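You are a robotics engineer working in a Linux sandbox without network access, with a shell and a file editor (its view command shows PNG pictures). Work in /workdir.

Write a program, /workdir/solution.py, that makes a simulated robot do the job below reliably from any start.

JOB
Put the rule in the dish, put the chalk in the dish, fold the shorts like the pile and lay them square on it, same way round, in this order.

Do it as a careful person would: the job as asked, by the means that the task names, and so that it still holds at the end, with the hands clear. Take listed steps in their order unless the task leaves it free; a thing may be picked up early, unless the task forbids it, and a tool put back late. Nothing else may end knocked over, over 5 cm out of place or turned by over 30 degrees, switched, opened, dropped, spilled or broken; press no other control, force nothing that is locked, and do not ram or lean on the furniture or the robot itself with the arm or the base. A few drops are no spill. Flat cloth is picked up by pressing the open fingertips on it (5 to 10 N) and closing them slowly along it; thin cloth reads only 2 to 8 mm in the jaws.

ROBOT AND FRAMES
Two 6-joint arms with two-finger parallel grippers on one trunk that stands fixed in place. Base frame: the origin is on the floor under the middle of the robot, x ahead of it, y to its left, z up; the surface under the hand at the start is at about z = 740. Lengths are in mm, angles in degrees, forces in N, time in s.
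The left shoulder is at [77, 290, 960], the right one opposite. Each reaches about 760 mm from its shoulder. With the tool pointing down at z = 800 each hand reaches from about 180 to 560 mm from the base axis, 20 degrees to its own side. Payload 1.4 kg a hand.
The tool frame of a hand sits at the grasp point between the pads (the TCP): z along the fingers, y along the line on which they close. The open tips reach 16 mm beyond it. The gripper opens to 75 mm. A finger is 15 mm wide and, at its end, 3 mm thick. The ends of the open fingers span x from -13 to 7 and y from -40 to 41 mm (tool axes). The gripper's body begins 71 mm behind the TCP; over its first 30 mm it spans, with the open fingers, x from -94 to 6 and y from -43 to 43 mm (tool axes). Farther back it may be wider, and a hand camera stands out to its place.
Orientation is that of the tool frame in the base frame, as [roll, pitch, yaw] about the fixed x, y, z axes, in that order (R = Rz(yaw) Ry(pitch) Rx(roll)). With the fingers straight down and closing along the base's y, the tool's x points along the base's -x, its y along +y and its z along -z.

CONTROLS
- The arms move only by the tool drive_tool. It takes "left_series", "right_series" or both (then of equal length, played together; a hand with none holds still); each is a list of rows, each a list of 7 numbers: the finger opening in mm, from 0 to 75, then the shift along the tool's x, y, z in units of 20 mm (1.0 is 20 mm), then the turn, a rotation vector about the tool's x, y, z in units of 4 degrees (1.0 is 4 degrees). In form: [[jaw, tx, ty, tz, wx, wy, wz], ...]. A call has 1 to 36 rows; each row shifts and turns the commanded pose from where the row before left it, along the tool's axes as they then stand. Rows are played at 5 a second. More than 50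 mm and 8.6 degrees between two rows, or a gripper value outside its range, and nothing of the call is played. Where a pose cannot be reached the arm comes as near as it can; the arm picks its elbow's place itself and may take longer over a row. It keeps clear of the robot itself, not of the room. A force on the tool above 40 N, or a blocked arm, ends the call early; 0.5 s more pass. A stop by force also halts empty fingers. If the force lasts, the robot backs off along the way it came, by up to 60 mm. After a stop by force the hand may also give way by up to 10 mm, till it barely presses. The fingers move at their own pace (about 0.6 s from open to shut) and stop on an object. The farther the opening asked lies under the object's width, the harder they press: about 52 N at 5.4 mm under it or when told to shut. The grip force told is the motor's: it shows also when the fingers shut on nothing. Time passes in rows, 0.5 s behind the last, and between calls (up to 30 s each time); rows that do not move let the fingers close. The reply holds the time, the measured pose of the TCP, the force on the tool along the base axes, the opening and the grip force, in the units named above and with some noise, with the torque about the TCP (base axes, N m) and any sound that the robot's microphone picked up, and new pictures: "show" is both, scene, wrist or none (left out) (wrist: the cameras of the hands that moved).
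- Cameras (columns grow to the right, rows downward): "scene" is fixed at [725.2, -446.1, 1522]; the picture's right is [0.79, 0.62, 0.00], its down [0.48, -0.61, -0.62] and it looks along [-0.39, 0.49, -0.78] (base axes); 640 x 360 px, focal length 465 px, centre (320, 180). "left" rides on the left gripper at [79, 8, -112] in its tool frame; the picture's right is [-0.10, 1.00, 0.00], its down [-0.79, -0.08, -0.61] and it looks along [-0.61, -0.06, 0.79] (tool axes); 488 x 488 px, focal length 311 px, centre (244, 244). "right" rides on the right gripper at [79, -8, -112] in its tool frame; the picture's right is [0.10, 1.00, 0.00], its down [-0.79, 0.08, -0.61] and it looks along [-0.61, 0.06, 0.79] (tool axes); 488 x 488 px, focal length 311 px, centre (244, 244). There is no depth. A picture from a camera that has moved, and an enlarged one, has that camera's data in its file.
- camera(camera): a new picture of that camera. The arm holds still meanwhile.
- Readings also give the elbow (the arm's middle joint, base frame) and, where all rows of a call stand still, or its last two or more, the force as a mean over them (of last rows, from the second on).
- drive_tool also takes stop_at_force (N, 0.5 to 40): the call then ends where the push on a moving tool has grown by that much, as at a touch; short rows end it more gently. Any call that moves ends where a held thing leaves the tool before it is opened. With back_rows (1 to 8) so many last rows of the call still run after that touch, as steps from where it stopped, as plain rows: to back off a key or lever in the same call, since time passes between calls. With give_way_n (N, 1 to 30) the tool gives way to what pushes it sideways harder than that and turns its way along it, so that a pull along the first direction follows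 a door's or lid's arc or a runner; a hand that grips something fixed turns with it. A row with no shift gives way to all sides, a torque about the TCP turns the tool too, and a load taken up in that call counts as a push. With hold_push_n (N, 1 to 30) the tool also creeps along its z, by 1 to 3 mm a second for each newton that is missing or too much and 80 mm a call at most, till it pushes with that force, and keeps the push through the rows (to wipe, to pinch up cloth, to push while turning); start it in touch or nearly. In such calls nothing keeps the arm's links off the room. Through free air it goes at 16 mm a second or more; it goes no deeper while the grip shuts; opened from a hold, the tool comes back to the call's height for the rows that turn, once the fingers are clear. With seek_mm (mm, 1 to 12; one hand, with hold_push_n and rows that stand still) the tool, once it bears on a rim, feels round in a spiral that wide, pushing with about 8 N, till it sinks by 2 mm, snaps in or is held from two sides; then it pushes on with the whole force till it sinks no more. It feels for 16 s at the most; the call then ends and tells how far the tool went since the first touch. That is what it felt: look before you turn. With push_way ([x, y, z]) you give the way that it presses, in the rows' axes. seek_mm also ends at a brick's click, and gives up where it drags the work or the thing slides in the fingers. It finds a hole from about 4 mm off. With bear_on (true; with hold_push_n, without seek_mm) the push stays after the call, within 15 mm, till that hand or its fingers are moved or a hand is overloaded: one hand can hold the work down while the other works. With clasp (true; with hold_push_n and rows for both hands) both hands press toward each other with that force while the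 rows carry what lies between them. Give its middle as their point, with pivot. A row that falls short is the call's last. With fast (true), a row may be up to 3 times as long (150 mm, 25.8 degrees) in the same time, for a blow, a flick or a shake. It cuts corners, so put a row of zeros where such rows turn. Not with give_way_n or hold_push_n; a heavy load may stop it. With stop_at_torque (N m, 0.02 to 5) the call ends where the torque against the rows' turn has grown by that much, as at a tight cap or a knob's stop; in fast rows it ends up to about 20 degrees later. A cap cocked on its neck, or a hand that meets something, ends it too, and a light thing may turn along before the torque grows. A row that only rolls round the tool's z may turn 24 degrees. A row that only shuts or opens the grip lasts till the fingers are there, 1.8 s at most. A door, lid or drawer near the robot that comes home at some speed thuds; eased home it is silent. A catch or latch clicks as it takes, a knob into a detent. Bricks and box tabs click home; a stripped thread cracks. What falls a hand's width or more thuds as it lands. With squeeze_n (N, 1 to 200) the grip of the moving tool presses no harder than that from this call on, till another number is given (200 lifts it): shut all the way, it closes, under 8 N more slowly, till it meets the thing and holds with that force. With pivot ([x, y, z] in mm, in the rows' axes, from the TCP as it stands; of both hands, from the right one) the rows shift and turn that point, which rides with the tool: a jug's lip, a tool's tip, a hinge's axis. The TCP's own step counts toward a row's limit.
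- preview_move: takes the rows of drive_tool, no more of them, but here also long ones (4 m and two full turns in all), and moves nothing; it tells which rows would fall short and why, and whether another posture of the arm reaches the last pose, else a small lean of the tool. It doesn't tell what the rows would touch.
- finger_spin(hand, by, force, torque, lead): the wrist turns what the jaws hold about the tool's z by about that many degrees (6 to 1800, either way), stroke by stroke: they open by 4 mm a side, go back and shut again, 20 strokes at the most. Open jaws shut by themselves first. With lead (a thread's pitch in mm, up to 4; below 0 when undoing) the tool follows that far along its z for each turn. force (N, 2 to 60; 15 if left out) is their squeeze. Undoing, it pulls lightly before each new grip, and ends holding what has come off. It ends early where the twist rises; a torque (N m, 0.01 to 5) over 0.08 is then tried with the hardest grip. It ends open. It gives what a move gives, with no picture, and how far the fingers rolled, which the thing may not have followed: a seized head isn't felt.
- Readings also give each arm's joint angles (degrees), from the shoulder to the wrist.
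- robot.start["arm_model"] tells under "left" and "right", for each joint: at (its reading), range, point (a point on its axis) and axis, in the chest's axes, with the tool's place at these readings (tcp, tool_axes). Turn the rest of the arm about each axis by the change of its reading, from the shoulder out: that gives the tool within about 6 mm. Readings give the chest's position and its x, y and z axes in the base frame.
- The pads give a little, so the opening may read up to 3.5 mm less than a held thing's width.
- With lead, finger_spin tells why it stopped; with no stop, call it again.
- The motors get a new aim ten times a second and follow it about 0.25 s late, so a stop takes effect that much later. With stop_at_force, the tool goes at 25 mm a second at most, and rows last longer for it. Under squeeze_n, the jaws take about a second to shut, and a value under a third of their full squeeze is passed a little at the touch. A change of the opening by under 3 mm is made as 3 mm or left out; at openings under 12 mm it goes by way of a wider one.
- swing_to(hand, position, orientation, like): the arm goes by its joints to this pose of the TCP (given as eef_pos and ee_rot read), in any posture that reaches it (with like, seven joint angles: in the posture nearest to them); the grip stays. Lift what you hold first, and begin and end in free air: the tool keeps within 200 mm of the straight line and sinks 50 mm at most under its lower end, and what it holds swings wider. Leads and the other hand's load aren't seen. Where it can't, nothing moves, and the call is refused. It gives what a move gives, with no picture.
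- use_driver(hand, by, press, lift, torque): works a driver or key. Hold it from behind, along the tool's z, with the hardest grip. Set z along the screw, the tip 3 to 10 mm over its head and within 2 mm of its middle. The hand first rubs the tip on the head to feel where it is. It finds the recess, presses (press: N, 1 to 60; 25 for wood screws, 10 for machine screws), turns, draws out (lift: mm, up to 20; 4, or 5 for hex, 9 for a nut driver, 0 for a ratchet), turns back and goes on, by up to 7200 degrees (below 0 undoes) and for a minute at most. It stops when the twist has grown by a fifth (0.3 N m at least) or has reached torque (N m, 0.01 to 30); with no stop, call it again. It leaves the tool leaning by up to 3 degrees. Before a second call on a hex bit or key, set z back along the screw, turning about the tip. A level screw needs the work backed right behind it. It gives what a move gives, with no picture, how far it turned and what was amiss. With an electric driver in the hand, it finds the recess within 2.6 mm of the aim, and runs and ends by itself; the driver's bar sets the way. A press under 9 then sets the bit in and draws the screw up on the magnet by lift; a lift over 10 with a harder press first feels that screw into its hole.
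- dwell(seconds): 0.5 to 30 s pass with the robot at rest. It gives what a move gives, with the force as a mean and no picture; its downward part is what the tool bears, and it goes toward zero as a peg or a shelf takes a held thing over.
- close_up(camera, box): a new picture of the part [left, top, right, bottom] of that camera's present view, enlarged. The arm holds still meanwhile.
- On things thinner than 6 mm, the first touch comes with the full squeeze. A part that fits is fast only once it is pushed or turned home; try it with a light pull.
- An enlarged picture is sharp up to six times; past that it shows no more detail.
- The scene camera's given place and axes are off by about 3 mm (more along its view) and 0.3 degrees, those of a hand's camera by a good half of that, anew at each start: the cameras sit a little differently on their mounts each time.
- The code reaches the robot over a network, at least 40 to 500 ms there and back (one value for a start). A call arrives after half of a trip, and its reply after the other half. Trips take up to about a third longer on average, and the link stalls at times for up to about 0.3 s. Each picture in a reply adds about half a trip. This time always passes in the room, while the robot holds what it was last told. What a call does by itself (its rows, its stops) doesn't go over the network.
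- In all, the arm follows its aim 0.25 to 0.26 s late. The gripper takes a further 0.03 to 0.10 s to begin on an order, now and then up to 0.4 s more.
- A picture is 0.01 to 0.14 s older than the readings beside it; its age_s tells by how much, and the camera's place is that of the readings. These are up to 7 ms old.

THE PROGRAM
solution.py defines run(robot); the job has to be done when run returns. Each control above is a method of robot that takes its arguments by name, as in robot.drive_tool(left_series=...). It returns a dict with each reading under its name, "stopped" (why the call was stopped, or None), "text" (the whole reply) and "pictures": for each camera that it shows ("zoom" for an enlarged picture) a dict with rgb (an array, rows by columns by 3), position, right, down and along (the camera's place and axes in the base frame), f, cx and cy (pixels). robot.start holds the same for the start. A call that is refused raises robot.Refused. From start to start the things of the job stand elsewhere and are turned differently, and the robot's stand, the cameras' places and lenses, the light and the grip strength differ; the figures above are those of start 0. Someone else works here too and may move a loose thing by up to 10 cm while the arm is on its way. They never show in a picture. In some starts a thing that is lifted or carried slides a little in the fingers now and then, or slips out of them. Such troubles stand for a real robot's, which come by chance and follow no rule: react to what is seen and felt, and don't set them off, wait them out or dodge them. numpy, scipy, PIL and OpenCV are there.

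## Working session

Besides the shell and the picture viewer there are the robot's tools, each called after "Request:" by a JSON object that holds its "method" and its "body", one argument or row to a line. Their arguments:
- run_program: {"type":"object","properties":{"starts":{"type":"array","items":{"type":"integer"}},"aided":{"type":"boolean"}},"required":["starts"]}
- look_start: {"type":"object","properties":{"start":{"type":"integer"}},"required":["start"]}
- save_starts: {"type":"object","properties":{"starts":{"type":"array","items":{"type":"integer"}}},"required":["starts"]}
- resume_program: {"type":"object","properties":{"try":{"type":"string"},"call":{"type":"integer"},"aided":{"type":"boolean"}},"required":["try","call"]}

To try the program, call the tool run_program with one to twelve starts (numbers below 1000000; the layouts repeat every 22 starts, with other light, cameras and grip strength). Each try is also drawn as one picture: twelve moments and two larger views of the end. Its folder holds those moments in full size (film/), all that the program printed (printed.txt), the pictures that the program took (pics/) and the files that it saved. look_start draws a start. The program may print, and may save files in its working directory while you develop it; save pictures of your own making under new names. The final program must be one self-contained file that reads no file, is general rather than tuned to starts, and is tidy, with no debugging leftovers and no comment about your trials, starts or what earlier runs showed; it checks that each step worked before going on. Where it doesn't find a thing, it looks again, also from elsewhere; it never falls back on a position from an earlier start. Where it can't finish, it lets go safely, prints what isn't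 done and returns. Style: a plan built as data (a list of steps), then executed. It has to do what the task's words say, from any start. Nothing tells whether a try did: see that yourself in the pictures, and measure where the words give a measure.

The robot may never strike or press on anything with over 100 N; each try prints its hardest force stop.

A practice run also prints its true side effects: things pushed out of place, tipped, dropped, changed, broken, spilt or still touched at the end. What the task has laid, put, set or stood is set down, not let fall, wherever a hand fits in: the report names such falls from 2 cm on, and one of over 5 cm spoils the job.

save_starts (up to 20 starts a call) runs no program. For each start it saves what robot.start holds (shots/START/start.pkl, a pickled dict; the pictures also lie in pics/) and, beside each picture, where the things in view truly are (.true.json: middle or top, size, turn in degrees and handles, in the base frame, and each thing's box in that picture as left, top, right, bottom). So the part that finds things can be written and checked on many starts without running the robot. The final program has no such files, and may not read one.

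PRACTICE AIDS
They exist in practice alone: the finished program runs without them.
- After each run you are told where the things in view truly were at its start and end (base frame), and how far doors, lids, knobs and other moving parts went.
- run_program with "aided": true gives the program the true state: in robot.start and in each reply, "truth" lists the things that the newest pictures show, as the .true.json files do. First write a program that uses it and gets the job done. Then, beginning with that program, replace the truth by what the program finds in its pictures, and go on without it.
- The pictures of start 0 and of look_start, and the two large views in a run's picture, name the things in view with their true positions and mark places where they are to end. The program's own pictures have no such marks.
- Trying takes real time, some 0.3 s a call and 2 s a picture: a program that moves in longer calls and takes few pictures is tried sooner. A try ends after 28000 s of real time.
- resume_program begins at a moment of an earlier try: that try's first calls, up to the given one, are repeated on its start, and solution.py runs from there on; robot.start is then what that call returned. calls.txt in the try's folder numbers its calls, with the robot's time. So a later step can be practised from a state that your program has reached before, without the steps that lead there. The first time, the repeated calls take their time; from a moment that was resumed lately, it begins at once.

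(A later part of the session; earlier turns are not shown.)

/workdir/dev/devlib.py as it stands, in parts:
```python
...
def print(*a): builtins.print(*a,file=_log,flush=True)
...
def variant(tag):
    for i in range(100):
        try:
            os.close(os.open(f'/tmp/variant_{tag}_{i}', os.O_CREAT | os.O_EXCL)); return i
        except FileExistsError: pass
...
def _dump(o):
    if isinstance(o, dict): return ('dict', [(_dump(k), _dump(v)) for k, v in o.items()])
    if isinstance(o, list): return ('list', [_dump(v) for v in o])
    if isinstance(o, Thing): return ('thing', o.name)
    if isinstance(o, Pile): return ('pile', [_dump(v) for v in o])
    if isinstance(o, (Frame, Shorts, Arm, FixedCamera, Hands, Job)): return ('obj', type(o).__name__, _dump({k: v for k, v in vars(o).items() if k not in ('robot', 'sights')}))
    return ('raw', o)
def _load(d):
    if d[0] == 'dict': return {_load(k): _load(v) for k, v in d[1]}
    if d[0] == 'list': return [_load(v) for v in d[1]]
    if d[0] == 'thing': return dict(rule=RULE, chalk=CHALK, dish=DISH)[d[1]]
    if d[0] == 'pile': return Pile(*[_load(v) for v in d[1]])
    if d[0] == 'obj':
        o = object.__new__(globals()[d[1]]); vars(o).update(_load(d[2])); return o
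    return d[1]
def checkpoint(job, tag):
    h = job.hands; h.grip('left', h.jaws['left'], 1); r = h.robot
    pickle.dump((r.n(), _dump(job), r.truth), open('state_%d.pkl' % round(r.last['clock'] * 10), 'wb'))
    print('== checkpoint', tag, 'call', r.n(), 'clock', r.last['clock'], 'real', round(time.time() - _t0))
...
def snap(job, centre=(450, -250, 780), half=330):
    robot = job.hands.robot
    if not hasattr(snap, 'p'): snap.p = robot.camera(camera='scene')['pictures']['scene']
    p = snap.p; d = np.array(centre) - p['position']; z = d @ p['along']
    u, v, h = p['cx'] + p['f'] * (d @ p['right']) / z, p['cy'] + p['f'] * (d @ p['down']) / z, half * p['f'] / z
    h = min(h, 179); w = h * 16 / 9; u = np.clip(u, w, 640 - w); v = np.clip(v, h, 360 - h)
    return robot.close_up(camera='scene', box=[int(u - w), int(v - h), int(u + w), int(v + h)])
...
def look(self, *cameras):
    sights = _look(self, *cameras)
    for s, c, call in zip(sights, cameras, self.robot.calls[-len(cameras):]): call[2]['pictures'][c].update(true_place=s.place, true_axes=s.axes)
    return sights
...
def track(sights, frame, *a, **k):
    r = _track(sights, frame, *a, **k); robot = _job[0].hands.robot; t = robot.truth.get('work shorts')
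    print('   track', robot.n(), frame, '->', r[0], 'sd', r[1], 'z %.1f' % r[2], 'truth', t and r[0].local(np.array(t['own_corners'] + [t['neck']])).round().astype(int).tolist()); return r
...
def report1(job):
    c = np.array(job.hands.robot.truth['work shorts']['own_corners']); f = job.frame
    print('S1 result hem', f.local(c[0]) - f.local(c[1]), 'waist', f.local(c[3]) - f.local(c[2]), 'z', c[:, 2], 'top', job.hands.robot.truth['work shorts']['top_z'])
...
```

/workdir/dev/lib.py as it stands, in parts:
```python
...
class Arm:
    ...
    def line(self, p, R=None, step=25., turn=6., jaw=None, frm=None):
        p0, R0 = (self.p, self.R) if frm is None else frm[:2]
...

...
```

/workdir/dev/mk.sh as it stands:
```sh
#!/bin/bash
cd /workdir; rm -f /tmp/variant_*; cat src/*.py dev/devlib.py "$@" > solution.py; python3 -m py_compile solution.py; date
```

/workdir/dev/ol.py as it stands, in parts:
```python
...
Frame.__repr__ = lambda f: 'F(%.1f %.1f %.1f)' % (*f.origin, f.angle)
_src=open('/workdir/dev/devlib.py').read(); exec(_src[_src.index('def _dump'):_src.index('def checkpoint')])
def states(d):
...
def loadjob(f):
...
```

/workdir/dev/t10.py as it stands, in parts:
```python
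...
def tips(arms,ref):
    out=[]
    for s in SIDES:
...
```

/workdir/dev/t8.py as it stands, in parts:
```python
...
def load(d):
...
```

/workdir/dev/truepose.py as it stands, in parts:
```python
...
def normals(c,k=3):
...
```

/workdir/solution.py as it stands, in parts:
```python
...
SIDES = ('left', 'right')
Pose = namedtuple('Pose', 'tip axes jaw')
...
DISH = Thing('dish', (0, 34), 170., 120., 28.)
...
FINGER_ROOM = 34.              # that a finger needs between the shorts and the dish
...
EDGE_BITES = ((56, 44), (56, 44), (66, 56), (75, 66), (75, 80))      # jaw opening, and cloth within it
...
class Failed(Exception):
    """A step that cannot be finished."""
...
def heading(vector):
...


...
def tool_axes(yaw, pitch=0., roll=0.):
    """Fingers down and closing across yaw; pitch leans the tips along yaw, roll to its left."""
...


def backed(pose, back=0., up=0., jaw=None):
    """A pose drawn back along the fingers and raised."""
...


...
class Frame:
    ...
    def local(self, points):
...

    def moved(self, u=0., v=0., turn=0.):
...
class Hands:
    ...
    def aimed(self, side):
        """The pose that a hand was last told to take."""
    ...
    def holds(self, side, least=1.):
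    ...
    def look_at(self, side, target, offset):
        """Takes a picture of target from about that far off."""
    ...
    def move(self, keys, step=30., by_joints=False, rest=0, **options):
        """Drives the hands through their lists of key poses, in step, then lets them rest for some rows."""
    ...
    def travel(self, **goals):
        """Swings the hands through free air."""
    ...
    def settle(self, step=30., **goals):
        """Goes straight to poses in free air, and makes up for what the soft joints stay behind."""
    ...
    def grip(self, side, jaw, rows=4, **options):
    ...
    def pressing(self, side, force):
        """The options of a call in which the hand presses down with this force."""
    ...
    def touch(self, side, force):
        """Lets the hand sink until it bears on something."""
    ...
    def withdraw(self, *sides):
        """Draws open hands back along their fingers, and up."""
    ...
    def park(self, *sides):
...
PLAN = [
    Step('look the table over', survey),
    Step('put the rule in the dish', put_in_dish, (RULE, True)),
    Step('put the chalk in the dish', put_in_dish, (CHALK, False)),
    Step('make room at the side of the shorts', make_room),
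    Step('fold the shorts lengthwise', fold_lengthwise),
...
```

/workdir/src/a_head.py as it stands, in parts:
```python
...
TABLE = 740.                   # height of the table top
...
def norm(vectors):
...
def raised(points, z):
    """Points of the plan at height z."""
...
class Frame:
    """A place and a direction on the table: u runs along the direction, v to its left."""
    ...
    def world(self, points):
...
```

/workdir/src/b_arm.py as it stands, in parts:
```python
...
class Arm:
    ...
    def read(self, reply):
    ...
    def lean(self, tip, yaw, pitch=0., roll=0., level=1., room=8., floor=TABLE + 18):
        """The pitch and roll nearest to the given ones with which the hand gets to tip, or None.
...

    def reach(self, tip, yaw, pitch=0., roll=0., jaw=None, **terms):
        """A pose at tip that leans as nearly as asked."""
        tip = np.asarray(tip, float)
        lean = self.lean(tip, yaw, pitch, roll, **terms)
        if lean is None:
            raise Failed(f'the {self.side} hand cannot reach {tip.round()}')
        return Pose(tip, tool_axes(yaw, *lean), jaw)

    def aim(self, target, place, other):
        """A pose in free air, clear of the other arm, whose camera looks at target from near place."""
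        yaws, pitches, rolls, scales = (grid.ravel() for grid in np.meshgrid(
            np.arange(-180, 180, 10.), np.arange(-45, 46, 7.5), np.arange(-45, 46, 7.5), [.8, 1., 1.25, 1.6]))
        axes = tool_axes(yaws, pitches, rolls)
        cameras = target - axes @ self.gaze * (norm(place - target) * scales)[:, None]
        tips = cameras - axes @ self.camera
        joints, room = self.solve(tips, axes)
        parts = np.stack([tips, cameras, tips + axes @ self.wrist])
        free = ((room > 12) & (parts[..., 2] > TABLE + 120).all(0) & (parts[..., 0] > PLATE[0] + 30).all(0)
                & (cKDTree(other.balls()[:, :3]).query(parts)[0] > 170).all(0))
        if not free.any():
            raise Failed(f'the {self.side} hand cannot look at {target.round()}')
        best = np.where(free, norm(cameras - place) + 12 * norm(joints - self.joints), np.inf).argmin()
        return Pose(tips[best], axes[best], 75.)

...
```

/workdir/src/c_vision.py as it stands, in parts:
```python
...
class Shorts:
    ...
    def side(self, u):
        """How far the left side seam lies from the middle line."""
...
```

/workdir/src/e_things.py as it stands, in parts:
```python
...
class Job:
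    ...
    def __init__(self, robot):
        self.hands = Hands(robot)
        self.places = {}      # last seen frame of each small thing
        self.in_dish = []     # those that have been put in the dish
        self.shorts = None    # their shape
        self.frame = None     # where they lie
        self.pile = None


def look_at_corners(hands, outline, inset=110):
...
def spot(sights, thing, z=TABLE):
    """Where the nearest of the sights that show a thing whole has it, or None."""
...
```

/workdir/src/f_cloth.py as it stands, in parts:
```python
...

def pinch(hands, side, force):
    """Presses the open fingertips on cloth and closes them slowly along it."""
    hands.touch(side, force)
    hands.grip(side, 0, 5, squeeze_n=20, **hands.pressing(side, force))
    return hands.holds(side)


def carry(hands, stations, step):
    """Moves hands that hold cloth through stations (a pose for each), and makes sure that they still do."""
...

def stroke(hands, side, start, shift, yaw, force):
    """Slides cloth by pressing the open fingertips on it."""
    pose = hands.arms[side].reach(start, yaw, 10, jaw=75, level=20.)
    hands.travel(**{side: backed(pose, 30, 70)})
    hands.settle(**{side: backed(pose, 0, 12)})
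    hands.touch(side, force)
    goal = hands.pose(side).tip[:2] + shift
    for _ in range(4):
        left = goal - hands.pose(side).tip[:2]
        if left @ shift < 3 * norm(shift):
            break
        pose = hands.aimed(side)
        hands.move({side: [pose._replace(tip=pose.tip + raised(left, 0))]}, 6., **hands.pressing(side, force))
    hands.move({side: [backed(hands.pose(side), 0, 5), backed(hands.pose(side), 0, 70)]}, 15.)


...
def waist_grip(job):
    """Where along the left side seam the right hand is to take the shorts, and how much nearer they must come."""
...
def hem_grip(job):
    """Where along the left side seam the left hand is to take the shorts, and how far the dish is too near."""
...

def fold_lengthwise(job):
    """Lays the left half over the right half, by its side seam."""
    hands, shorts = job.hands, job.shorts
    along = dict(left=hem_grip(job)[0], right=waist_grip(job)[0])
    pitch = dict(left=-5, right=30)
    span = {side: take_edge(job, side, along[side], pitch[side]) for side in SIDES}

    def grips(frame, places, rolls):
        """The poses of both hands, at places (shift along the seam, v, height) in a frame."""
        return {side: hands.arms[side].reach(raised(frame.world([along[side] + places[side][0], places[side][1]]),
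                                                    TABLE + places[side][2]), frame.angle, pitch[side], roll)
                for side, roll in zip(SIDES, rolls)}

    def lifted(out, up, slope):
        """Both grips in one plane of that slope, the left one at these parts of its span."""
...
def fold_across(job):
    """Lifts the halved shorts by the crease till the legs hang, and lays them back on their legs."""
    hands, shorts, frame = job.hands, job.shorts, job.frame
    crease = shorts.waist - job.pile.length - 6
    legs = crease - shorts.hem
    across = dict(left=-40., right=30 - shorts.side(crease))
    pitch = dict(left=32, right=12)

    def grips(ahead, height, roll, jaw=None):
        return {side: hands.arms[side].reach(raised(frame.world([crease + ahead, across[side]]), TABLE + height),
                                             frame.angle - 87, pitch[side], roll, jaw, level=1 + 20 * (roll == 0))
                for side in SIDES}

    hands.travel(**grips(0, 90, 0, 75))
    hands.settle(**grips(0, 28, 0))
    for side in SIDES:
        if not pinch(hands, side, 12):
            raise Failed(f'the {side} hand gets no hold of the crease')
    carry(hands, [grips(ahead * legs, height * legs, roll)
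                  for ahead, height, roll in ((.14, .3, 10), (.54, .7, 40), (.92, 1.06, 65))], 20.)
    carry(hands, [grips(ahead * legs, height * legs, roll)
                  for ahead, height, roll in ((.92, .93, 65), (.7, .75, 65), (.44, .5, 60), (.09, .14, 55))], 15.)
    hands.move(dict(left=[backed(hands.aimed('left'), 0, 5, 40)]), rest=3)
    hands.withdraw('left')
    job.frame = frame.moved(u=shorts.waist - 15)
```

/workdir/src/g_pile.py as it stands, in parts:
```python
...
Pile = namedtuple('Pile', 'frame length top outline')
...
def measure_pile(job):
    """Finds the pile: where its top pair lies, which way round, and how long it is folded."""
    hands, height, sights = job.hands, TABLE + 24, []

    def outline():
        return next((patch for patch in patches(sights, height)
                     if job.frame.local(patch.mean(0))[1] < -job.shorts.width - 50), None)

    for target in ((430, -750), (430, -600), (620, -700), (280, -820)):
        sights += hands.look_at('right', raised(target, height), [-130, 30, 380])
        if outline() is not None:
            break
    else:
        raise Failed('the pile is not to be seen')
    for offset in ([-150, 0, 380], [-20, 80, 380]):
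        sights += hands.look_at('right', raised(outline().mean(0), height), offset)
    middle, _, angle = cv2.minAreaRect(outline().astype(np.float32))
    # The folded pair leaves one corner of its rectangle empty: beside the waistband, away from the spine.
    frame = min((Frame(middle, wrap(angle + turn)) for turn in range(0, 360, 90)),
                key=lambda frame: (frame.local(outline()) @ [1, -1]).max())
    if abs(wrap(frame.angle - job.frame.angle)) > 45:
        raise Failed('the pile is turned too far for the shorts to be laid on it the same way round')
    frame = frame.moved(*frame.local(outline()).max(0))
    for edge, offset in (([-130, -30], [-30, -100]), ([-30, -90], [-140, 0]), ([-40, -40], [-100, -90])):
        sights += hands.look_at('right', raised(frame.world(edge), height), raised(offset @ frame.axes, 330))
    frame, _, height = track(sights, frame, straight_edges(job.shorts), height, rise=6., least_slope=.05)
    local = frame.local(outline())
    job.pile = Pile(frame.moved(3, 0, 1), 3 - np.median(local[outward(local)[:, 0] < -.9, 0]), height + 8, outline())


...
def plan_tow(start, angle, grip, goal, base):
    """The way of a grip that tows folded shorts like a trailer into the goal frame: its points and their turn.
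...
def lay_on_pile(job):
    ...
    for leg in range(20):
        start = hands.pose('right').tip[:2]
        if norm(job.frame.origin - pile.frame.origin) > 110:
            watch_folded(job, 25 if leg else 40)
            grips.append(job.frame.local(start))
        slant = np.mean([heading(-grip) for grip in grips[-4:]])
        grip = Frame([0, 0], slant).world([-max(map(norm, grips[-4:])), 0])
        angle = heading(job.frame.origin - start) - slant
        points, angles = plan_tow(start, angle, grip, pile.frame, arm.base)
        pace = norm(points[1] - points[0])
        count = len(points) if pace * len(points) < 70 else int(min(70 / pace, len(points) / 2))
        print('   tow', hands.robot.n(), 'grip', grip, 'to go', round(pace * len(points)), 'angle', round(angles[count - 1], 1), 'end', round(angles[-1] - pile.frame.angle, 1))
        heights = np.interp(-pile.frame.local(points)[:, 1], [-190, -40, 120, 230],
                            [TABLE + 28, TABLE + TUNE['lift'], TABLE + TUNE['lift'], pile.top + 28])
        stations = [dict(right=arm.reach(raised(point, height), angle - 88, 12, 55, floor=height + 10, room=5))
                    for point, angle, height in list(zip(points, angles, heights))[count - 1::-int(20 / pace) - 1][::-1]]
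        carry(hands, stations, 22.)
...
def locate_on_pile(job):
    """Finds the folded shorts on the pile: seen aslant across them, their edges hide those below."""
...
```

View /workdir/runs/037_start46/film.png

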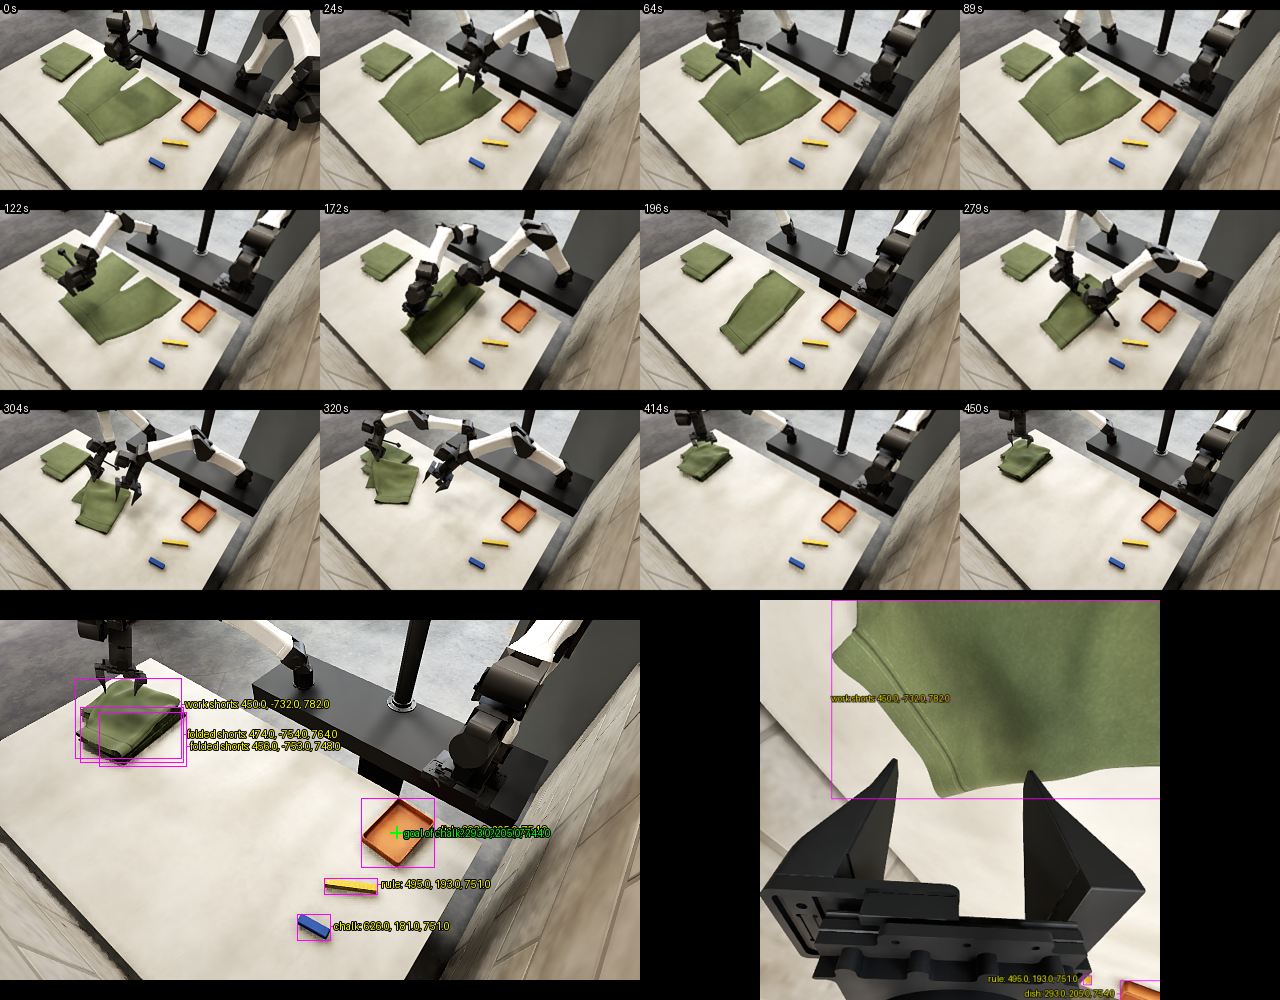

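```bash
cd /workdir && cat runs/037_start46/my.txt; cat dev/off.py; python3 - <<'E'
import pickle
L=pickle.load(open('dev/layouts.pkl','rb'))
print(type(L)); 
k=list(L)[0] if isinstance(L,dict) else 0
print(L[k])
E
```

```text
TUNE {'bulge': 0.4, 'left': (-6, -5, 0), 'right': (12, -10, 0), 'rr': -30, 'h': 26, 'lift': 90}
survey F(415.5 -257.9 -5.2) None
== checkpoint survey call 49 clock 101.0 real 86
   track 60 F(415.5 -257.9 -5.2) -> F(414.4 -257.5 -5.1) sd [0.3 0.3 0.1] z 744.7 truth [[-185, 319], [-184, -315], [295, -196], [294, 198], [296, 3]]
   lack [0 0] (np.float64(218.05808790559712), 0) F(414.4 -257.5 -5.1)
make_room F(414.4 -257.5 -5.1) None
== checkpoint make_room call 61 clock 129.0 real 106
   track 63 F(414.4 -257.5 -5.1) -> F(414.2 -258.4 -5.2) sd [0.8 0.5 0.2] z 744.1 truth [[-185, 320], [-184, -314], [296, -195], [294, 199], [296, 4]]
   track 71 F(414.2 -258.4 -5.2) -> F(408.4 -251.8 -5.3) sd [2.  1.7 0.4] z 743.6 truth [[-145, 314], [-173, -319], [295, -193], [296, 198], [294, 5]]
   track 82 F(450.0 -35.0 -5.3) -> F(448.3 -18.9 -3.7) sd [1.3 1.8 0.3] z 744.0 truth [[-152, -135], [-182, -316], [296, -194], [285, -97], [295, 3]]
  ! call 87 None ['left hand out of reach, approached as far as the arm can: row 1 (row 1: the arm would meet the other arm; short by 13.0 mm and 0.0 degrees)', 'right hand out of reach, approached as far as the arm can: row 1 (row 1: the arm would meet the other arm; short by 8.0 mm and 0.0 degrees)']
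  ! call 90 None ['left hand out of reach, approached as far as the arm can: row 6 (row 6: the arm is stretched; short by 6.0 mm and 0.0 degrees)']
S1 result hem [22.9  2.5] waist [-3.4  6.8] z [767. 742. 744. 765.] top 767.0
fold_lengthwise F(448.3 -18.9 -3.7) None
== checkpoint fold_lengthwise call 95 clock 198.1 real 404
   track 105 F(448.3 -18.9 -3.7) -> F(454.7 -20.3 -5.1) sd [0.8 0.4 0.2] z 745.2 truth [[-162, -313], [-185, -316], [294, -194], [290, -187], [291, 2]]
halved [-186.5 -317.4] [303.5  -0.7] [np.float64(-10.243930522832699), np.float64(-6.3265419735765445), np.float64(-3.375221158024159)]
locate_halved F(454.7 -20.3 -5.1) None
== checkpoint locate_halved call 106 clock 228.9 real 426
   track 118 F(594.4 -586.6 3.9) -> F(588.5 -586.8 5.6) sd [1.1 0.7 0.2] z 763.2 truth [[-295, 299], [-318, 300], [175, 332], [172, 340], [209, 525]]
measure_pile F(454.7 -20.3 -5.1) (F(591.5 -586.5 6.6), np.float64(275.5831908815816), np.float64(771.2206769809745))
== checkpoint measure_pile call 119 clock 245.9 real 442
   T work shorts {'centre': [559, -181, 753], 'corners': [[717, -256, 744], [737, -63, 752], [467, -40, 752], [436, -311, 773]], 'top_z': 783, 'own_corners': [[571, -346, 741], [600, -348, 746], [717, -256, 744], [714, -251, 765]], 'neck': [737, -63, 752]}
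   T pile1 {'centre': [474, -753, 764], 'size': [317, 278, 16], 'yaw': -83.0}
fold_across F(728.7 -44.6 -5.1) (F(591.5 -586.5 6.6), np.float64(275.5831908815816), np.float64(771.2206769809745))
== checkpoint fold_across call 137 clock 292.5 real 662
   track 140 F(728.7 -44.6 -5.1) -> F(737.8 -66.4 -6.8) sd [2.1 1.9 0.9] z 751.1 truth [[-132, -297], [-103, -296], [2, -191], [-2, -186], [-1, 3]]
   tow 140 grip [-252.6 -242.9] to go 672 angle 5.7 end 0.0
   track 144 F(692.4 -81.3 5.7) -> F(699.8 -74.1 5.9) sd [1.6 1.2 0.7] z 751.0 truth [[-134, -294], [-106, -296], [4, -189], [-3, -187], [-1, 2]]
   tow 144 grip [-260.8 -249.2] to go 605 angle 15.6 end 0.0
   track 148 F(663.8 -104.3 15.6) -> F(665.1 -107.6 15.9) sd [1.6 1.6 0.8] z 750.2 truth [[-130, -290], [-105, -293], [4, -186], [-3, -184], [-1, 6]]
   tow 148 grip [-261.9 -248. ] to go 534 angle 22.9 end 0.0
   track 152 F(641.4 -142.9 22.9) -> F(636.0 -147.3 23.2) sd [1.3 1.5 0.6] z 748.3 truth [[-128, -289], [-104, -294], [7, -186], [0, -183], [1, 5]]
   tow 152 grip [-261.6 -248.3] to go 470 angle 30.1 end 0.0
   track 156 F(617.1 -195.8 30.1) -> F(615.4 -208.5 30.0) sd [1.3 1.7 0.6] z 750.5 truth [[-140, -290], [-117, -302], [2, -189], [-5, -187], [-2, 3]]
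   tow 156 grip [-262.3 -247.6] to go 395 angle 33.8 end 0.0
   track 160 F(605.5 -260.0 33.8) -> F(598.6 -278.6 36.1) sd [1.2 2.3 0.6] z 749.6 truth [[-143, -268], [-113, -291], [3, -186], [-4, -183], [1, 6]]
   tow 160 grip [-262.8 -243.9] to go 322 angle 34.9 end 0.0
   track 164 F(597.8 -319.4 34.9) -> F(599.7 -335.2 34.6) sd [3.2 3.6 1.4] z 748.5 truth [[-135, -260], [-102, -286], [8, -183], [1, -180], [4, 8]]
   tow 164 grip [-260.4 -240.5] to go 259 angle 31.2 end 0.0
   track 168 F(605.9 -392.8 31.2) -> F(612.3 -394.2 30.2) sd [1.4 2.9 0.8] z 749.7 truth [[-142, -239], [-110, -288], [-1, -190], [-6, -189], [-2, 1]]
   tow 168 grip [-261.9 -239.6] to go 193 angle 21.8 end 0.0
   track 172 F(626.1 -457.0 21.8) -> F(616.8 -460.5 23.0) sd [2.6 4.8 1.7] z 748.7 truth [[-111, -227], [-97, -282], [2, -185], [0, -184], [2, 7]]
   tow 172 grip [-262.9 -238.5] to go 140 angle 11.2 end -0.0
   tow 173 grip [-262.9 -238.5] to go 97 angle 1.6 end -0.2
   tow 174 grip [-262.9 -238.5] to go 71 angle -1.2 end -0.4
   tow 175 grip [-262.9 -238.5] to go 42 angle 5.5 end -1.1
lay_on_pile F(604.3 -597.4 5.5) (F(591.5 -586.5 6.6), np.float64(275.5831908815816), np.float64(771.2206769809745))
== checkpoint lay_on_pile call 183 clock 350.6 real 945
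RESULT pile est [-2.  -6.6] -0.4 corners [[-273.0, -285.0], [-89.0, -291.0], [0.0, 8.0], [-288.0, -16.0]] own [[-112.0, -231.0], [-89.0, -291.0], [13.0, -179.0], [0.0, -183.0], [-1.0, 8.0]] top 800.0
   track 190 F(591.5 -586.5 6.6) -> F(583.9 -574.5 9.9) sd [2.9 2.7 0.6] z 784.0 truth [[-115, -232], [-95, -292], [11, -186], [-1, -189], [7, 1]]
LAID corners [[-273, -285], [-89, -291], [0, 8], [-288, -16]] own [[-112, -231], [-89, -291], [13, -179], [0, -183], [-1, 8]] z [773, 774, 773, 794, 791] top 800.0 | seen [-6.1 12.8] 3.3 pile [474.0, -754.0, 764.0]
   track 206 F(591.5 -586.5 6.6) -> F(588.7 -575.7 9.4) sd [3.1 2.8 0.6] z 783.9 truth [[-118, -231], [-97, -291], [9, -184], [0, -190], [3, 3]]
STROKE [-170, -130] [20, 0] corners [[-272, -285], [-89, -291], [0, 8], [-279, -13]] own [[-112, -231], [-89, -291], [14, -179], [5, -185], [-1, 8]] z [773, 774, 772, 793, 790] top 803.0 | seen [-1.5 11.1] 2.8 pile [474.0, -754.0, 764.0]
   track 225 F(591.5 -586.5 6.6) -> F(587.3 -583.5 9.8) sd [3.  2.6 0.6] z 783.9 truth [[-117, -223], [-96, -283], [8, -179], [2, -193], [2, 1]]
STROKE [-170, -130] [-15, -20] corners [[-271, -288], [6, -195], [-3, 2], [-281, -20]] own [[-112, -231], [-88, -291], [11, -181], [6, -195], [-4, -2]] z [773, 774, 772, 789, 793] top 806.0 | seen [-3.8  3.4] 3.2 pile [474.0, -754.0, 764.0]
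   track 243 F(591.5 -586.5 6.6) -> F(578.8 -581.4 10.4) sd [3.1 2.7 0.7] z 784.0 truth [[-111, -225], [-91, -286], [14, -181], [6, -187], [7, 3]]
STROKE [-60, -70] [-15, 15] corners [[-271, -288], [-88, -291], [-5, 5], [-285, -20]] own [[-112, -231], [-88, -291], [11, -180], [3, -186], [-7, 4]] z [773, 774, 773, 795, 792] top 802.0 | seen [-12.    6.6] 3.8 pile [474.0, -754.0, 764.0]
import pickle,glob,sys,time,os
exec(''.join(open(f).read() for f in sorted(glob.glob('/workdir/src/*.py'))))
np.set_printoptions(precision=1,suppress=True,linewidth=200)
OUT=gaussian_filter1d(np.load('/workdir/dev/outline.npy').astype(float),1.5,axis=0,mode='wrap')
_t=np.roll(OUT,-3,0)-np.roll(OUT,3,0); _t/=norm(_t)[:,None]; ON=np.c_[_t[:,1],-_t[:,0]]; ON*=np.sign((ON*(OUT-OUT.mean(0))).sum())
def spheres(arm,q):
    tip,R=arm.forward(q); P=[]
    m=START['arm_model'][arm.side]; pts=np.array(m['point'])[[0,1,3,4,5,6]]+[0,0,960]
    for i in (1,2,3):
        T,t,_=chain(arm.screws[:i+1],(q-arm.home_joints)[:i+1]); P.append(T@pts[i]+t)
    w=tip+R@arm.wrist; p=tip-16*R[:,2]
    seg=lambda a,b,n:a+(b-a)*np.linspace(0,1,n)[:,None]
    T=lambda x:p+np.array(x,float)@R.T
    parts=[(seg(P[0],P[1],7),60),(seg(P[1],P[2],7),55),(seg(P[2],w,3),70),(T([[-44,0,-130]]),55),(T([[-66,0,-90],[-22,0,-90]]),48),(T([[82,0,-120]]),35),(T([[35,0,-125]]),20),(T([[0,0,0],[-10,0,-40]]),22)]
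    return np.vstack([a for a,_ in parts]),np.concatenate([[r]*len(a) for a,r in parts])
def gap(arms,ql,qr):
    (a,ra),(b,rb)=spheres(arms['left'],ql),spheres(arms['right'],qr)
    return (norm(a[:,None]-b[None])-ra[:,None]-rb[None]).min()
START=pickle.load(open('/workdir/shots/0/start.pkl','rb'))
def camera_of(side,tip,R):
    s=1 if side=='left' else -1
    pos=tip+R@np.array([79,8*s,-128.]); ax=R@np.array([[-.1*s,1,0],[-.79,-.08*s,-.61],[-.61,-.06*s,.79]]).T
    return pos,ax
def visible(side,tip,R,P):
    pos,ax=camera_of(side,tip,R); c=(P-pos)@ax; uv=244+311*c[:,:2]/np.maximum(c[:,2:],1)
    ok=(c[:,2]>10)&(uv[:,0]>8)&(uv[:,0]<480)&(uv[:,1]>8)&((uv[:,1]<195)|((abs(uv[:,0]-244)<60)&(uv[:,1]<335))|((abs(uv[:,0]-244)>100)&(uv[:,1]<195+(abs(uv[:,0]-244)-100)*1.1)))
    return ok,pos
<class 'dict'>
{'pile1': (391.0, -780.0, -86.0), 'pile0': (372.0, -780.0, -88.0), 'work shorts': (468.0, -260.0, 0), 'dish': (311.0, 161.0, -105.0), 'rule': (520.0, 260.0, 97.0), 'chalk': (643.0, 185.0, -4.0)}
```

```bash
cd /workdir && grep -H -E "lack|S1 result|RESULT|Failed" runs/036*/my.txt | cut -c6-260; cat > dev/r1.py <<'E'
exec(open('/workdir/dev/ol.py').read())
job=loadjob(states('runs/037_start46')[1]); s=job.shorts; arm=job.hands.arms['right']; arm.error[:]=0
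print([ (u,round(s.side(u))) for u in (-131,-40,0,60,120,170,200,218,250)])
for c in ((418,-258),(368,-308),(418,-308),(418,-208),(468,-208),(468,-108)):
    f=Frame(c,-5); out=[]
    for a in (218,202,186):
        p=f.world([a,s.side(a)-16]); d=(arm.base-p)/norm(arm.base-p)
        for k in range(0,200,5):
            l=arm.lean(raised(p+k*d,TABLE+18),-5,30,-2,level=30.,floor=TABLE+28)
            if l and abs(l[1]+2)<=2: out.append((a,round(norm(arm.base-p)),k,l[0],l[1])); break
    print(c,out)
for r in range(640,740,10):
    print(r,arm.lean(raised(arm.base+r*np.array([.857,.515]),TABLE+6),31,10,level=20.),end='; ')
E
python3 dev/r1.py
```

```text
036_start10/my.txt:S1 result hem [13.1 19.6] waist [-6.5  9.7] z [763. 742. 744. 767.] top 768.0
036_start10/my.txt:    raise Failed(f'the {self.side} hand cannot look at {target.round()}')
036_start10/my.txt:<run_path>.Failed: the left hand cannot look at [ 606. -619.  740.]
036_start12/my.txt:S1 result hem [18. 43.] waist [ -3. -14.] z [745. 741. 742. 758.] top 785.0
036_start12/my.txt:    raise Failed(f'the {self.side} hand cannot look at {target.round()}')
036_start12/my.txt:<run_path>.Failed: the left hand cannot look at [ 561. -671.  740.]
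036_start18/my.txt:    raise Failed('the shorts cannot be brought within reach')
036_start18/my.txt:<run_path>.Failed: the shorts cannot be brought within reach
036_start19/my.txt:S1 result hem [16.3 12.9] waist [-6.8 -4.4] z [769. 742. 743. 767.] top 771.0
036_start19/my.txt:    raise Failed(f'the {self.side} hand cannot look at {target.round()}')
036_start19/my.txt:<run_path>.Failed: the left hand cannot look at [ 509. -666.  740.]
036_start20/my.txt:S1 result hem [17.3 -6.3] waist [-5.2  5.8] z [759. 742. 744. 765.] top 766.0
036_start20/my.txt:    raise Failed(f'the {self.side} hand cannot look at {target.round()}')
036_start20/my.txt:<run_path>.Failed: the left hand cannot look at [ 512. -680.  740.]
036_start5/my.txt:S1 result hem [14.8  9.3] waist [-10.1   2.8] z [755. 742. 744. 766.] top 767.0
036_start5/my.txt:    raise Failed(f'the {self.side} hand cannot look at {target.round()}')
036_start5/my.txt:<run_path>.Failed: the left hand cannot look at [ 575. -647.  740.]
036_start6/my.txt:S1 result hem [14.4 11.8] waist [-4.1 19.8] z [763. 742. 744. 764.] top 767.0
036_start6/my.txt:RESULT pile est [ 5.7 -4.6] -1.5 corners [[-49.0, -170.0], [-50.0, 25.0], [-325.0, 18.0], [-344.0, -242.0]] own [[-190.0, -224.0], [-183.0, -289.0], [-49.0, -170.0], [-59.0, -160.0], [-50.0, 25.0]] top 798.0
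036_start8/my.txt:    raise Failed('the shorts cannot be brought within reach')
036_start8/my.txt:<run_path>.Failed: the shorts cannot be brought within reach
[(-131, 311), (-40, 303), (0, 287), (60, 278), (120, 261), (170, 241), (200, 227), (218, 218), (250, 200)]
(418, -258) [(218, 634, 0, np.float64(38.0), np.float64(-2.0)), (202, 623, 0, np.float64(36.0), np.float64(-2.0)), (186, 613, 0, np.float64(34.0), np.float64(-2.0))]
(368, -308) [(218, 570, 0, np.float64(30.0), np.float64(-2.0)), (202, 559, 0, np.float64(30.0), np.float64(-2.0)), (186, 548, 0, np.float64(30.0), np.float64(-2.0))]
(418, -308) [(218, 618, 0, np.float64(34.0), np.float64(-2.0)), (202, 606, 0, np.float64(32.0), np.float64(-2.0)), (186, 595, 0, np.float64(30.0), np.float64(-2.0))]
(418, -208) [(218, 653, 0, np.float64(46.0), np.float64(-2.0)), (202, 644, 0, np.float64(44.0), np.float64(-2.0)), (186, 634, 0, np.float64(42.0), np.float64(-2.0))]
(468, -208) [(218, 699, 30, np.float64(48.0), np.float64(0.0)), (202, 689, 25, np.float64(48.0), np.float64(-2.0)), (186, 679, 15, np.float64(48.0), np.float64(0.0))]
(468, -108) [(218, 744, 85, np.float64(48.0), np.float64(0.0)), (202, 736, 80, np.float64(48.0), np.float64(0.0)), (186, 728, 75, np.float64(48.0), np.float64(0.0))]
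640 (np.float64(36.0), np.float64(0.0)); 650 (np.float64(38.0), np.float64(0.0)); 660 (np.float64(42.0), np.float64(0.0)); 670 (np.float64(44.0), np.float64(0.0)); 680 (np.float64(46.0), np.float64(0.0)); 690 None; 700 None; 710 None; 720 None; 730 None; 
```

```bash
cd /workdir && cp -r src dev/src_037 && python3 - <<'E'
import re
p='src/f_cloth.py'; s=open(p).read()
a=s.index('def stroke('); b=s.index('def fold_lengthwise')
new='''def stroke(hands, side, start, shift):
    """Slides cloth by pressing the open fingertips on it, from the frame start on."""
    pose = hands.arms[side].reach(raised(start.origin, TABLE + 6), start.angle, 10, jaw=75, level=20.)
    hands.travel(**{side: backed(pose, 30, 70)})
    hands.settle(**{side: backed(pose, 0, 12)})
    hands.touch(side, 8)
    goal = hands.pose(side).tip[:2] + shift
    for _ in range(4):
        left = goal - hands.pose(side).tip[:2]
        if left @ shift < 3 * norm(shift):
            break
        pose = hands.aimed(side)
        hands.move({side: [pose._replace(tip=pose.tip + raised(left, 0))]}, 6., **hands.pressing(side, 8))
    hands.move({side: [backed(hands.pose(side), 0, 5), backed(hands.pose(side), 0, 70)]}, 15.)


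def seam_point(job, side, inset=0.):
    """The place of the left side seam that a hand is to take, or a point that far within."""
    along, frame = job.grips[side]
    return frame.world([along, job.shorts.side(along) - inset])


def locate_grip(job, side, sights, off):
    """Fits the frame of a grip to the corner of the shorts that it belongs to, which is off by about that much."""
    shorts, (along, frame) = job.shorts, job.grips[side]
    near = norm(shorts.points - [along, shorts.side(along)]) < 150
    frame = track(sights, frame, [(shorts.points[near], shorts.normals[near])], TABLE + 4, first_gate=off + 15,
                  trust=(off, off, off / 6))[0]
    job.grips[side] = Grip(along, frame)


def beyond_reach(job):
    """The stroke (start, shift) that brings the waist's corner within reach of the right hand."""
    arm, point = job.hands.arms['right'], seam_point(job, 'right', 12)
    way = Frame(point, heading(point - arm.base))
    for short in range(0, 300, 5):
        lean = arm.lean(raised(way.world([-short, 0]), TABLE + 18), job.grips['right'].frame.angle, 30, -2,
                        level=30., floor=TABLE + 28)
        if lean and lean[1] <= 0:
            return way.moved(u=-max(45, short)), -short * way.u
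    raise Failed('the shorts lie out of reach')


def beside_dish(job):
    """The stroke (start, shift) that makes room for a finger between the hem's corner and the dish."""
    place = Frame(seam_point(job, 'left'), job.grips['left'].frame.angle)
    corners = np.array([[1, 1], [1, -1], [-1, -1], [-1, 1]]) * [DISH.length / 2, DISH.width / 2]
    rim = place.local(job.places[DISH].world(np.linspace(corners, np.roll(corners, 1, 0), 40).reshape(-1, 2)))
    gap = rim[np.abs(rim[:, 0]) < 25, 1].min(initial=np.inf)
    return place.moved(v=-62), -max(FINGER_ROOM - gap, 0) * place.v


def make_room(job):
    """Finds the shorts anew, and slides the corners of their left side till the hands can get at them."""
    hands, shorts = job.hands, job.shorts
    hands.park('left')
    sights = look_at_corners(hands, job.frame.world(shorts.points))
    job.frame = track(sights, job.frame, [(shorts.points, shorts.normals)], TABLE + 4, first_gate=110)[0]
    job.places[DISH] = spot(sights, DISH) or job.places[DISH]
    job.grips = dict(left=Grip(shorts.hem + 55, job.frame), right=Grip(shorts.waist - 72, job.frame))
    for side, needed, offset in (('right', beyond_reach, [-120, -80, 300]), ('left', beside_dish, [0, -40, 300])):
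        for _ in range(5):
            start, shift = needed(job)
            print('   need', side, shift, job.grips[side])
            if not shift.any():
                break
            shift *= 1 + 12 / norm(shift)
            stroke(hands, side, start, shift)
            along, frame = job.grips[side]
            job.grips[side] = Grip(along, Frame(frame.origin + shift, frame.angle))
            locate_grip(job, side, hands.look_at(side, raised(seam_point(job, side), TABLE), offset), 30.)
            hands.park(side)
        else:
            raise Failed(f'the {side} hand finds no room at the side of the shorts')


def take_edge(job, side, pitch):
    """Pinches up the left side seam. Tells how much cloth there is between the grip and the middle line."""
    hands = job.hands
    for opening, depth in EDGE_BITES:
        def above():
            return hands.arms[side].reach(raised(seam_point(job, side, depth - opening / 2), TABLE + 18),
                                          job.grips[side].frame.angle, pitch, -2, opening, level=30., floor=TABLE + 28)

        hands.travel(**{side: backed(above(), 30, 70, 75)})
        locate_grip(job, side, hands.look(side), 12.)
        hands.settle(**{side: above()})
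        if pinch(hands, side, 7, TABLE + 14):
            hands.move({side: [backed(hands.aimed(side), 0, 25)]}, rest=2)
            if hands.holds(side, 1.5):
                return job.shorts.side(job.grips[side].along) - depth
        hands.grip(side, opening)
        hands.withdraw(side)
    raise Failed(f'the {side} hand gets no hold of the shorts')


'''
s=s[:a]+new+s[b:]
s=s.replace('''def pinch(hands, side, force):
    """Presses the open fingertips on cloth and closes them slowly along it."""
    hands.touch(side, force)
''','''Grip = namedtuple('Grip', 'along frame')      # a place of the left side seam, and where that part of it lies


def pinch(hands, side, force, highest):
    """Presses the open fingertips on cloth, unless they land on something higher, and closes them along it."""
    hands.touch(side, force)
    if hands.pose(side).tip[2] > highest:
        return False
''')
s=s.replace('''    along = dict(left=hem_grip(job)[0], right=waist_grip(job)[0])
    pitch = dict(left=-5, right=30)
    span = {side: take_edge(job, side, along[side], pitch[side]) for side in SIDES}
''','''    pitch = dict(left=-5, right=30)
    span = {side: take_edge(job, side, pitch[side]) for side in SIDES}
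''')
s=s.replace('''        return {side: hands.arms[side].reach(raised(frame.world([along[side] + places[side][0], places[side][1]]),
                                                    TABLE + places[side][2]), frame.angle, pitch[side], roll)
                for side, roll in zip(SIDES, rolls)}
''','''        tips = {side: raised(frame.world([job.grips[side].along + u, v]), TABLE + height)
                for side, (u, v, height) in places.items()}
        return {side: hands.arms[side].reach(tips[side], frame.angle, pitch[side], roll, short=100)
                for side, roll in zip(SIDES, rolls)}
''')
s=s.replace('''    def grips(ahead, height, roll, jaw=None):
        return {side: hands.arms[side].reach(raised(frame.world([crease + ahead, across[side]]), TABLE + height),
''','''    def grips(ahead, height, roll, jaw=None, out=0.):
        return {side: hands.arms[side].reach(raised(frame.world([crease + ahead, across[side] - out]), TABLE + height),
''')
s=s.replace("if not pinch(hands, side, 12):","if not pinch(hands, side, 12, TABLE + 30):")
s=s.replace('''    carry(hands, [grips(ahead * legs, height * legs, roll)
                  for ahead, height, roll in ((.14, .3, 10), (.54, .7, 40), (.92, 1.06, 65))], 20.)
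    carry(hands, [grips(ahead * legs, height * legs, roll)
                  for ahead, height, roll in ((.92, .93, 65), (.7, .75, 65), (.44, .5, 60), (.09, .14, 55))], 15.)
''','''    carry(hands, [grips(ahead * legs, height * legs, roll, out=TUNE['sway'] * ahead)
                  for ahead, height, roll in ((.14, .3, 10), (.54, .7, 40), (.92, 1.06, 65))], 20.)
    carry(hands, [grips(ahead * legs, height * legs, roll, out=TUNE['sway'] * ahead)
                  for ahead, height, roll in ((.92, .93, 65), (.7, .75, 65), (.44, .5, 60), (.09, .14, 55))], 15.)
''')
s=s.replace("crease = shorts.waist - job.pile.length - 6","crease = shorts.waist - job.pile.length + TUNE['crease']")
open(p,'w').write(s+'\n\n\n' if not s.endswith('\n') else s)

p='src/b_arm.py'; s=open(p).read()
a=s.index('    def reach('); b=s.index('    def aim(')
s=s[:a]+'''    def reach(self, tip, yaw, pitch=0., roll=0., jaw=None, short=0, **terms):
        """A pose at tip that leans as nearly as asked. If need be, it stays short of tip by up to that much."""
        inward = raised(Frame(self.base, heading(self.base - tip[:2])).u, 0)
        for by in range(0, short + 1, 5):
            lean = self.lean(tip + by * inward, yaw, pitch, roll, **terms)
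            if lean:
                return Pose(tip + by * inward, tool_axes(yaw, *lean), jaw)
        raise Failed(f'the {self.side} hand cannot reach {tip.round()}')

'''+s[b:]
open(p,'w').write(s)

p='src/e_things.py'; s=open(p).read()
s=s.replace("        self.pile = None\n","        self.grips = {}       # where the hands are to take them\n        self.pile = None\n")
open(p,'w').write(s)

p='src/g_pile.py'; s=open(p).read()
s=s.replace('''    for offset in ([-150, 0, 380], [-20, 80, 380]):
        sights += hands.look_at('right', raised(outline().mean(0), height), offset)
''','''    for way in np.array([[1, 1], [1, -1], [-1, -1], [-1, 1]]):
        corner = outline()[(outline() @ way).argmax()]
        sights += hands.look_at('right', raised(corner - 40 * way, height), raised([-60, 40] - 50 * way, 360))
''')
s=s.replace('''        points, angles = plan_tow(start, angle, grip, pile.frame, arm.base)''','''        points, angles = plan_tow(start, angle, grip, pile.frame.moved(*TUNE['goal']), arm.base)''')
open(p,'w').write(s)
E
tail -c 200 src/f_cloth.py | cat -A | tail -5; cat > dev/e21.py <<'E'
TUNE = dict(bulge=.4, left=(-8, -1, 0), right=(12, -8, 0), rr=-30, h=26, lift=130, sway=0, crease=0, goal=(-3, -8))
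def pile_truth(job):
    p = job.hands.robot.truth['pile1']; return Frame(p['centre'][:2], p['yaw'] + 90).moved(139, 158.5)
def ints(a): return np.round(a).astype(int).tolist()
def report2(job):
    t = job.hands.robot.truth['work shorts']; P = np.array(t['own_corners'] + [t['neck']]); f = Frame(P[4, :2], heading(P[4] - P[2]) - 90)
    print('S2 result', f, 'corners', ints(f.local(np.array(t['corners']))), 'own', ints(f.local(P[:4])), 'top', t['top_z'])
def report4(job, tag):
    t = job.hands.robot.truth['work shorts']; f = pile_truth(job); g = job.pile.frame; P = np.array(t['own_corners'] + [t['neck']])
    print(tag, 'corners', ints(f.local(np.array(t['corners']))), 'own', ints(f.local(P)), 'z', ints(P[:, 2]), 'top', t['top_z'], '| seen', g.local(job.frame.origin), round(job.frame.angle - g.angle, 1), 'pile est', f.local(g.origin), round(g.angle - f.angle, 1), round(job.pile.length))
def setup(v): TUNE.update(sway=[0, 20][v % 2], lift=[120, 150][v // 2 % 2])
SKIP = ('put_in_dish',)
def body(job):
    setup(variant('a')); print('TUNE', TUNE)
    for k in range(getattr(job, 'done', 0), len(PLAN)):
        step = PLAN[k]; name = step.action.__name__
        if name in SKIP: continue
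        step.action(job, *step.arguments); job.done = k + 1
        if name in ('make_room', 'fold_lengthwise', 'fold_across'): snap(job, (480, -170, 750), 200)
        if name == 'fold_lengthwise': report1(job)
        if name == 'fold_across': report2(job)
        print(name, job.frame, job.pile and job.pile[:3]); checkpoint(job, name)
    g = job.pile.frame
    snap(job, (*g.world([-130, -150]), 780), 200)
    locate_on_pile(job); job.hands.look_at('right', raised(g.world([-139, -158]), 780), [-40, 40, 400]); report4(job, 'LAID')
E
python3 - <<'E'
p='/workdir/dev/devlib.py'; s=open(p).read()
s=s.replace("    if isinstance(o, Pile): return ('pile', [_dump(v) for v in o])\n","    if isinstance(o, Pile): return ('pile', [_dump(v) for v in o])\n    if isinstance(o, Grip): return ('grip', [_dump(v) for v in o])\n")
s=s.replace("    if d[0] == 'pile': return Pile(*[_load(v) for v in d[1]])\n","    if d[0] == 'pile': return Pile(*[_load(v) for v in d[1]])\n    if d[0] == 'grip': return Grip(*[_load(v) for v in d[1]])\n")
open(p,'w').write(s)
E
grep -n "\.reach(" src/*.py | cut -c1-150; dev/mk.sh dev/e21.py; python3 -m pyflakes solution.py 2>&1 | head
```

```text
 .75, 65), (.44, .5, 60), (.09, .14, 55))], 15.)$
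    hands.move(dict(left=[backed(hands.aimed('left'), 0, 5, 40)]), rest=3)$
    hands.withdraw('left')$
    job.frame = frame.moved(u=shorts.waist - 15)$
src/f_cloth.py:24:    pose = hands.arms[side].reach(raised(start.origin, TABLE + 6), start.angle, 10, jaw=75, level=20.)
src/f_cloth.py:103:            return hands.arms[side].reach(raised(seam_point(job, side, depth - opening / 2), TABLE + 18),
src/f_cloth.py:128:        return {side: hands.arms[side].reach(tips[side], frame.angle, pitch[side], roll, short=100)
src/f_cloth.py:185:        return {side: hands.arms[side].reach(raised(frame.world([crease + ahead, across[side] - out]), TABLE + height),
src/g_pile.py:92:        stations = [dict(right=arm.reach(raised(point, height), angle - 88, 12, 55, floor=height + 10, room=5))
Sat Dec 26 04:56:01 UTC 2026
python3.13: No module named pyflakes
```

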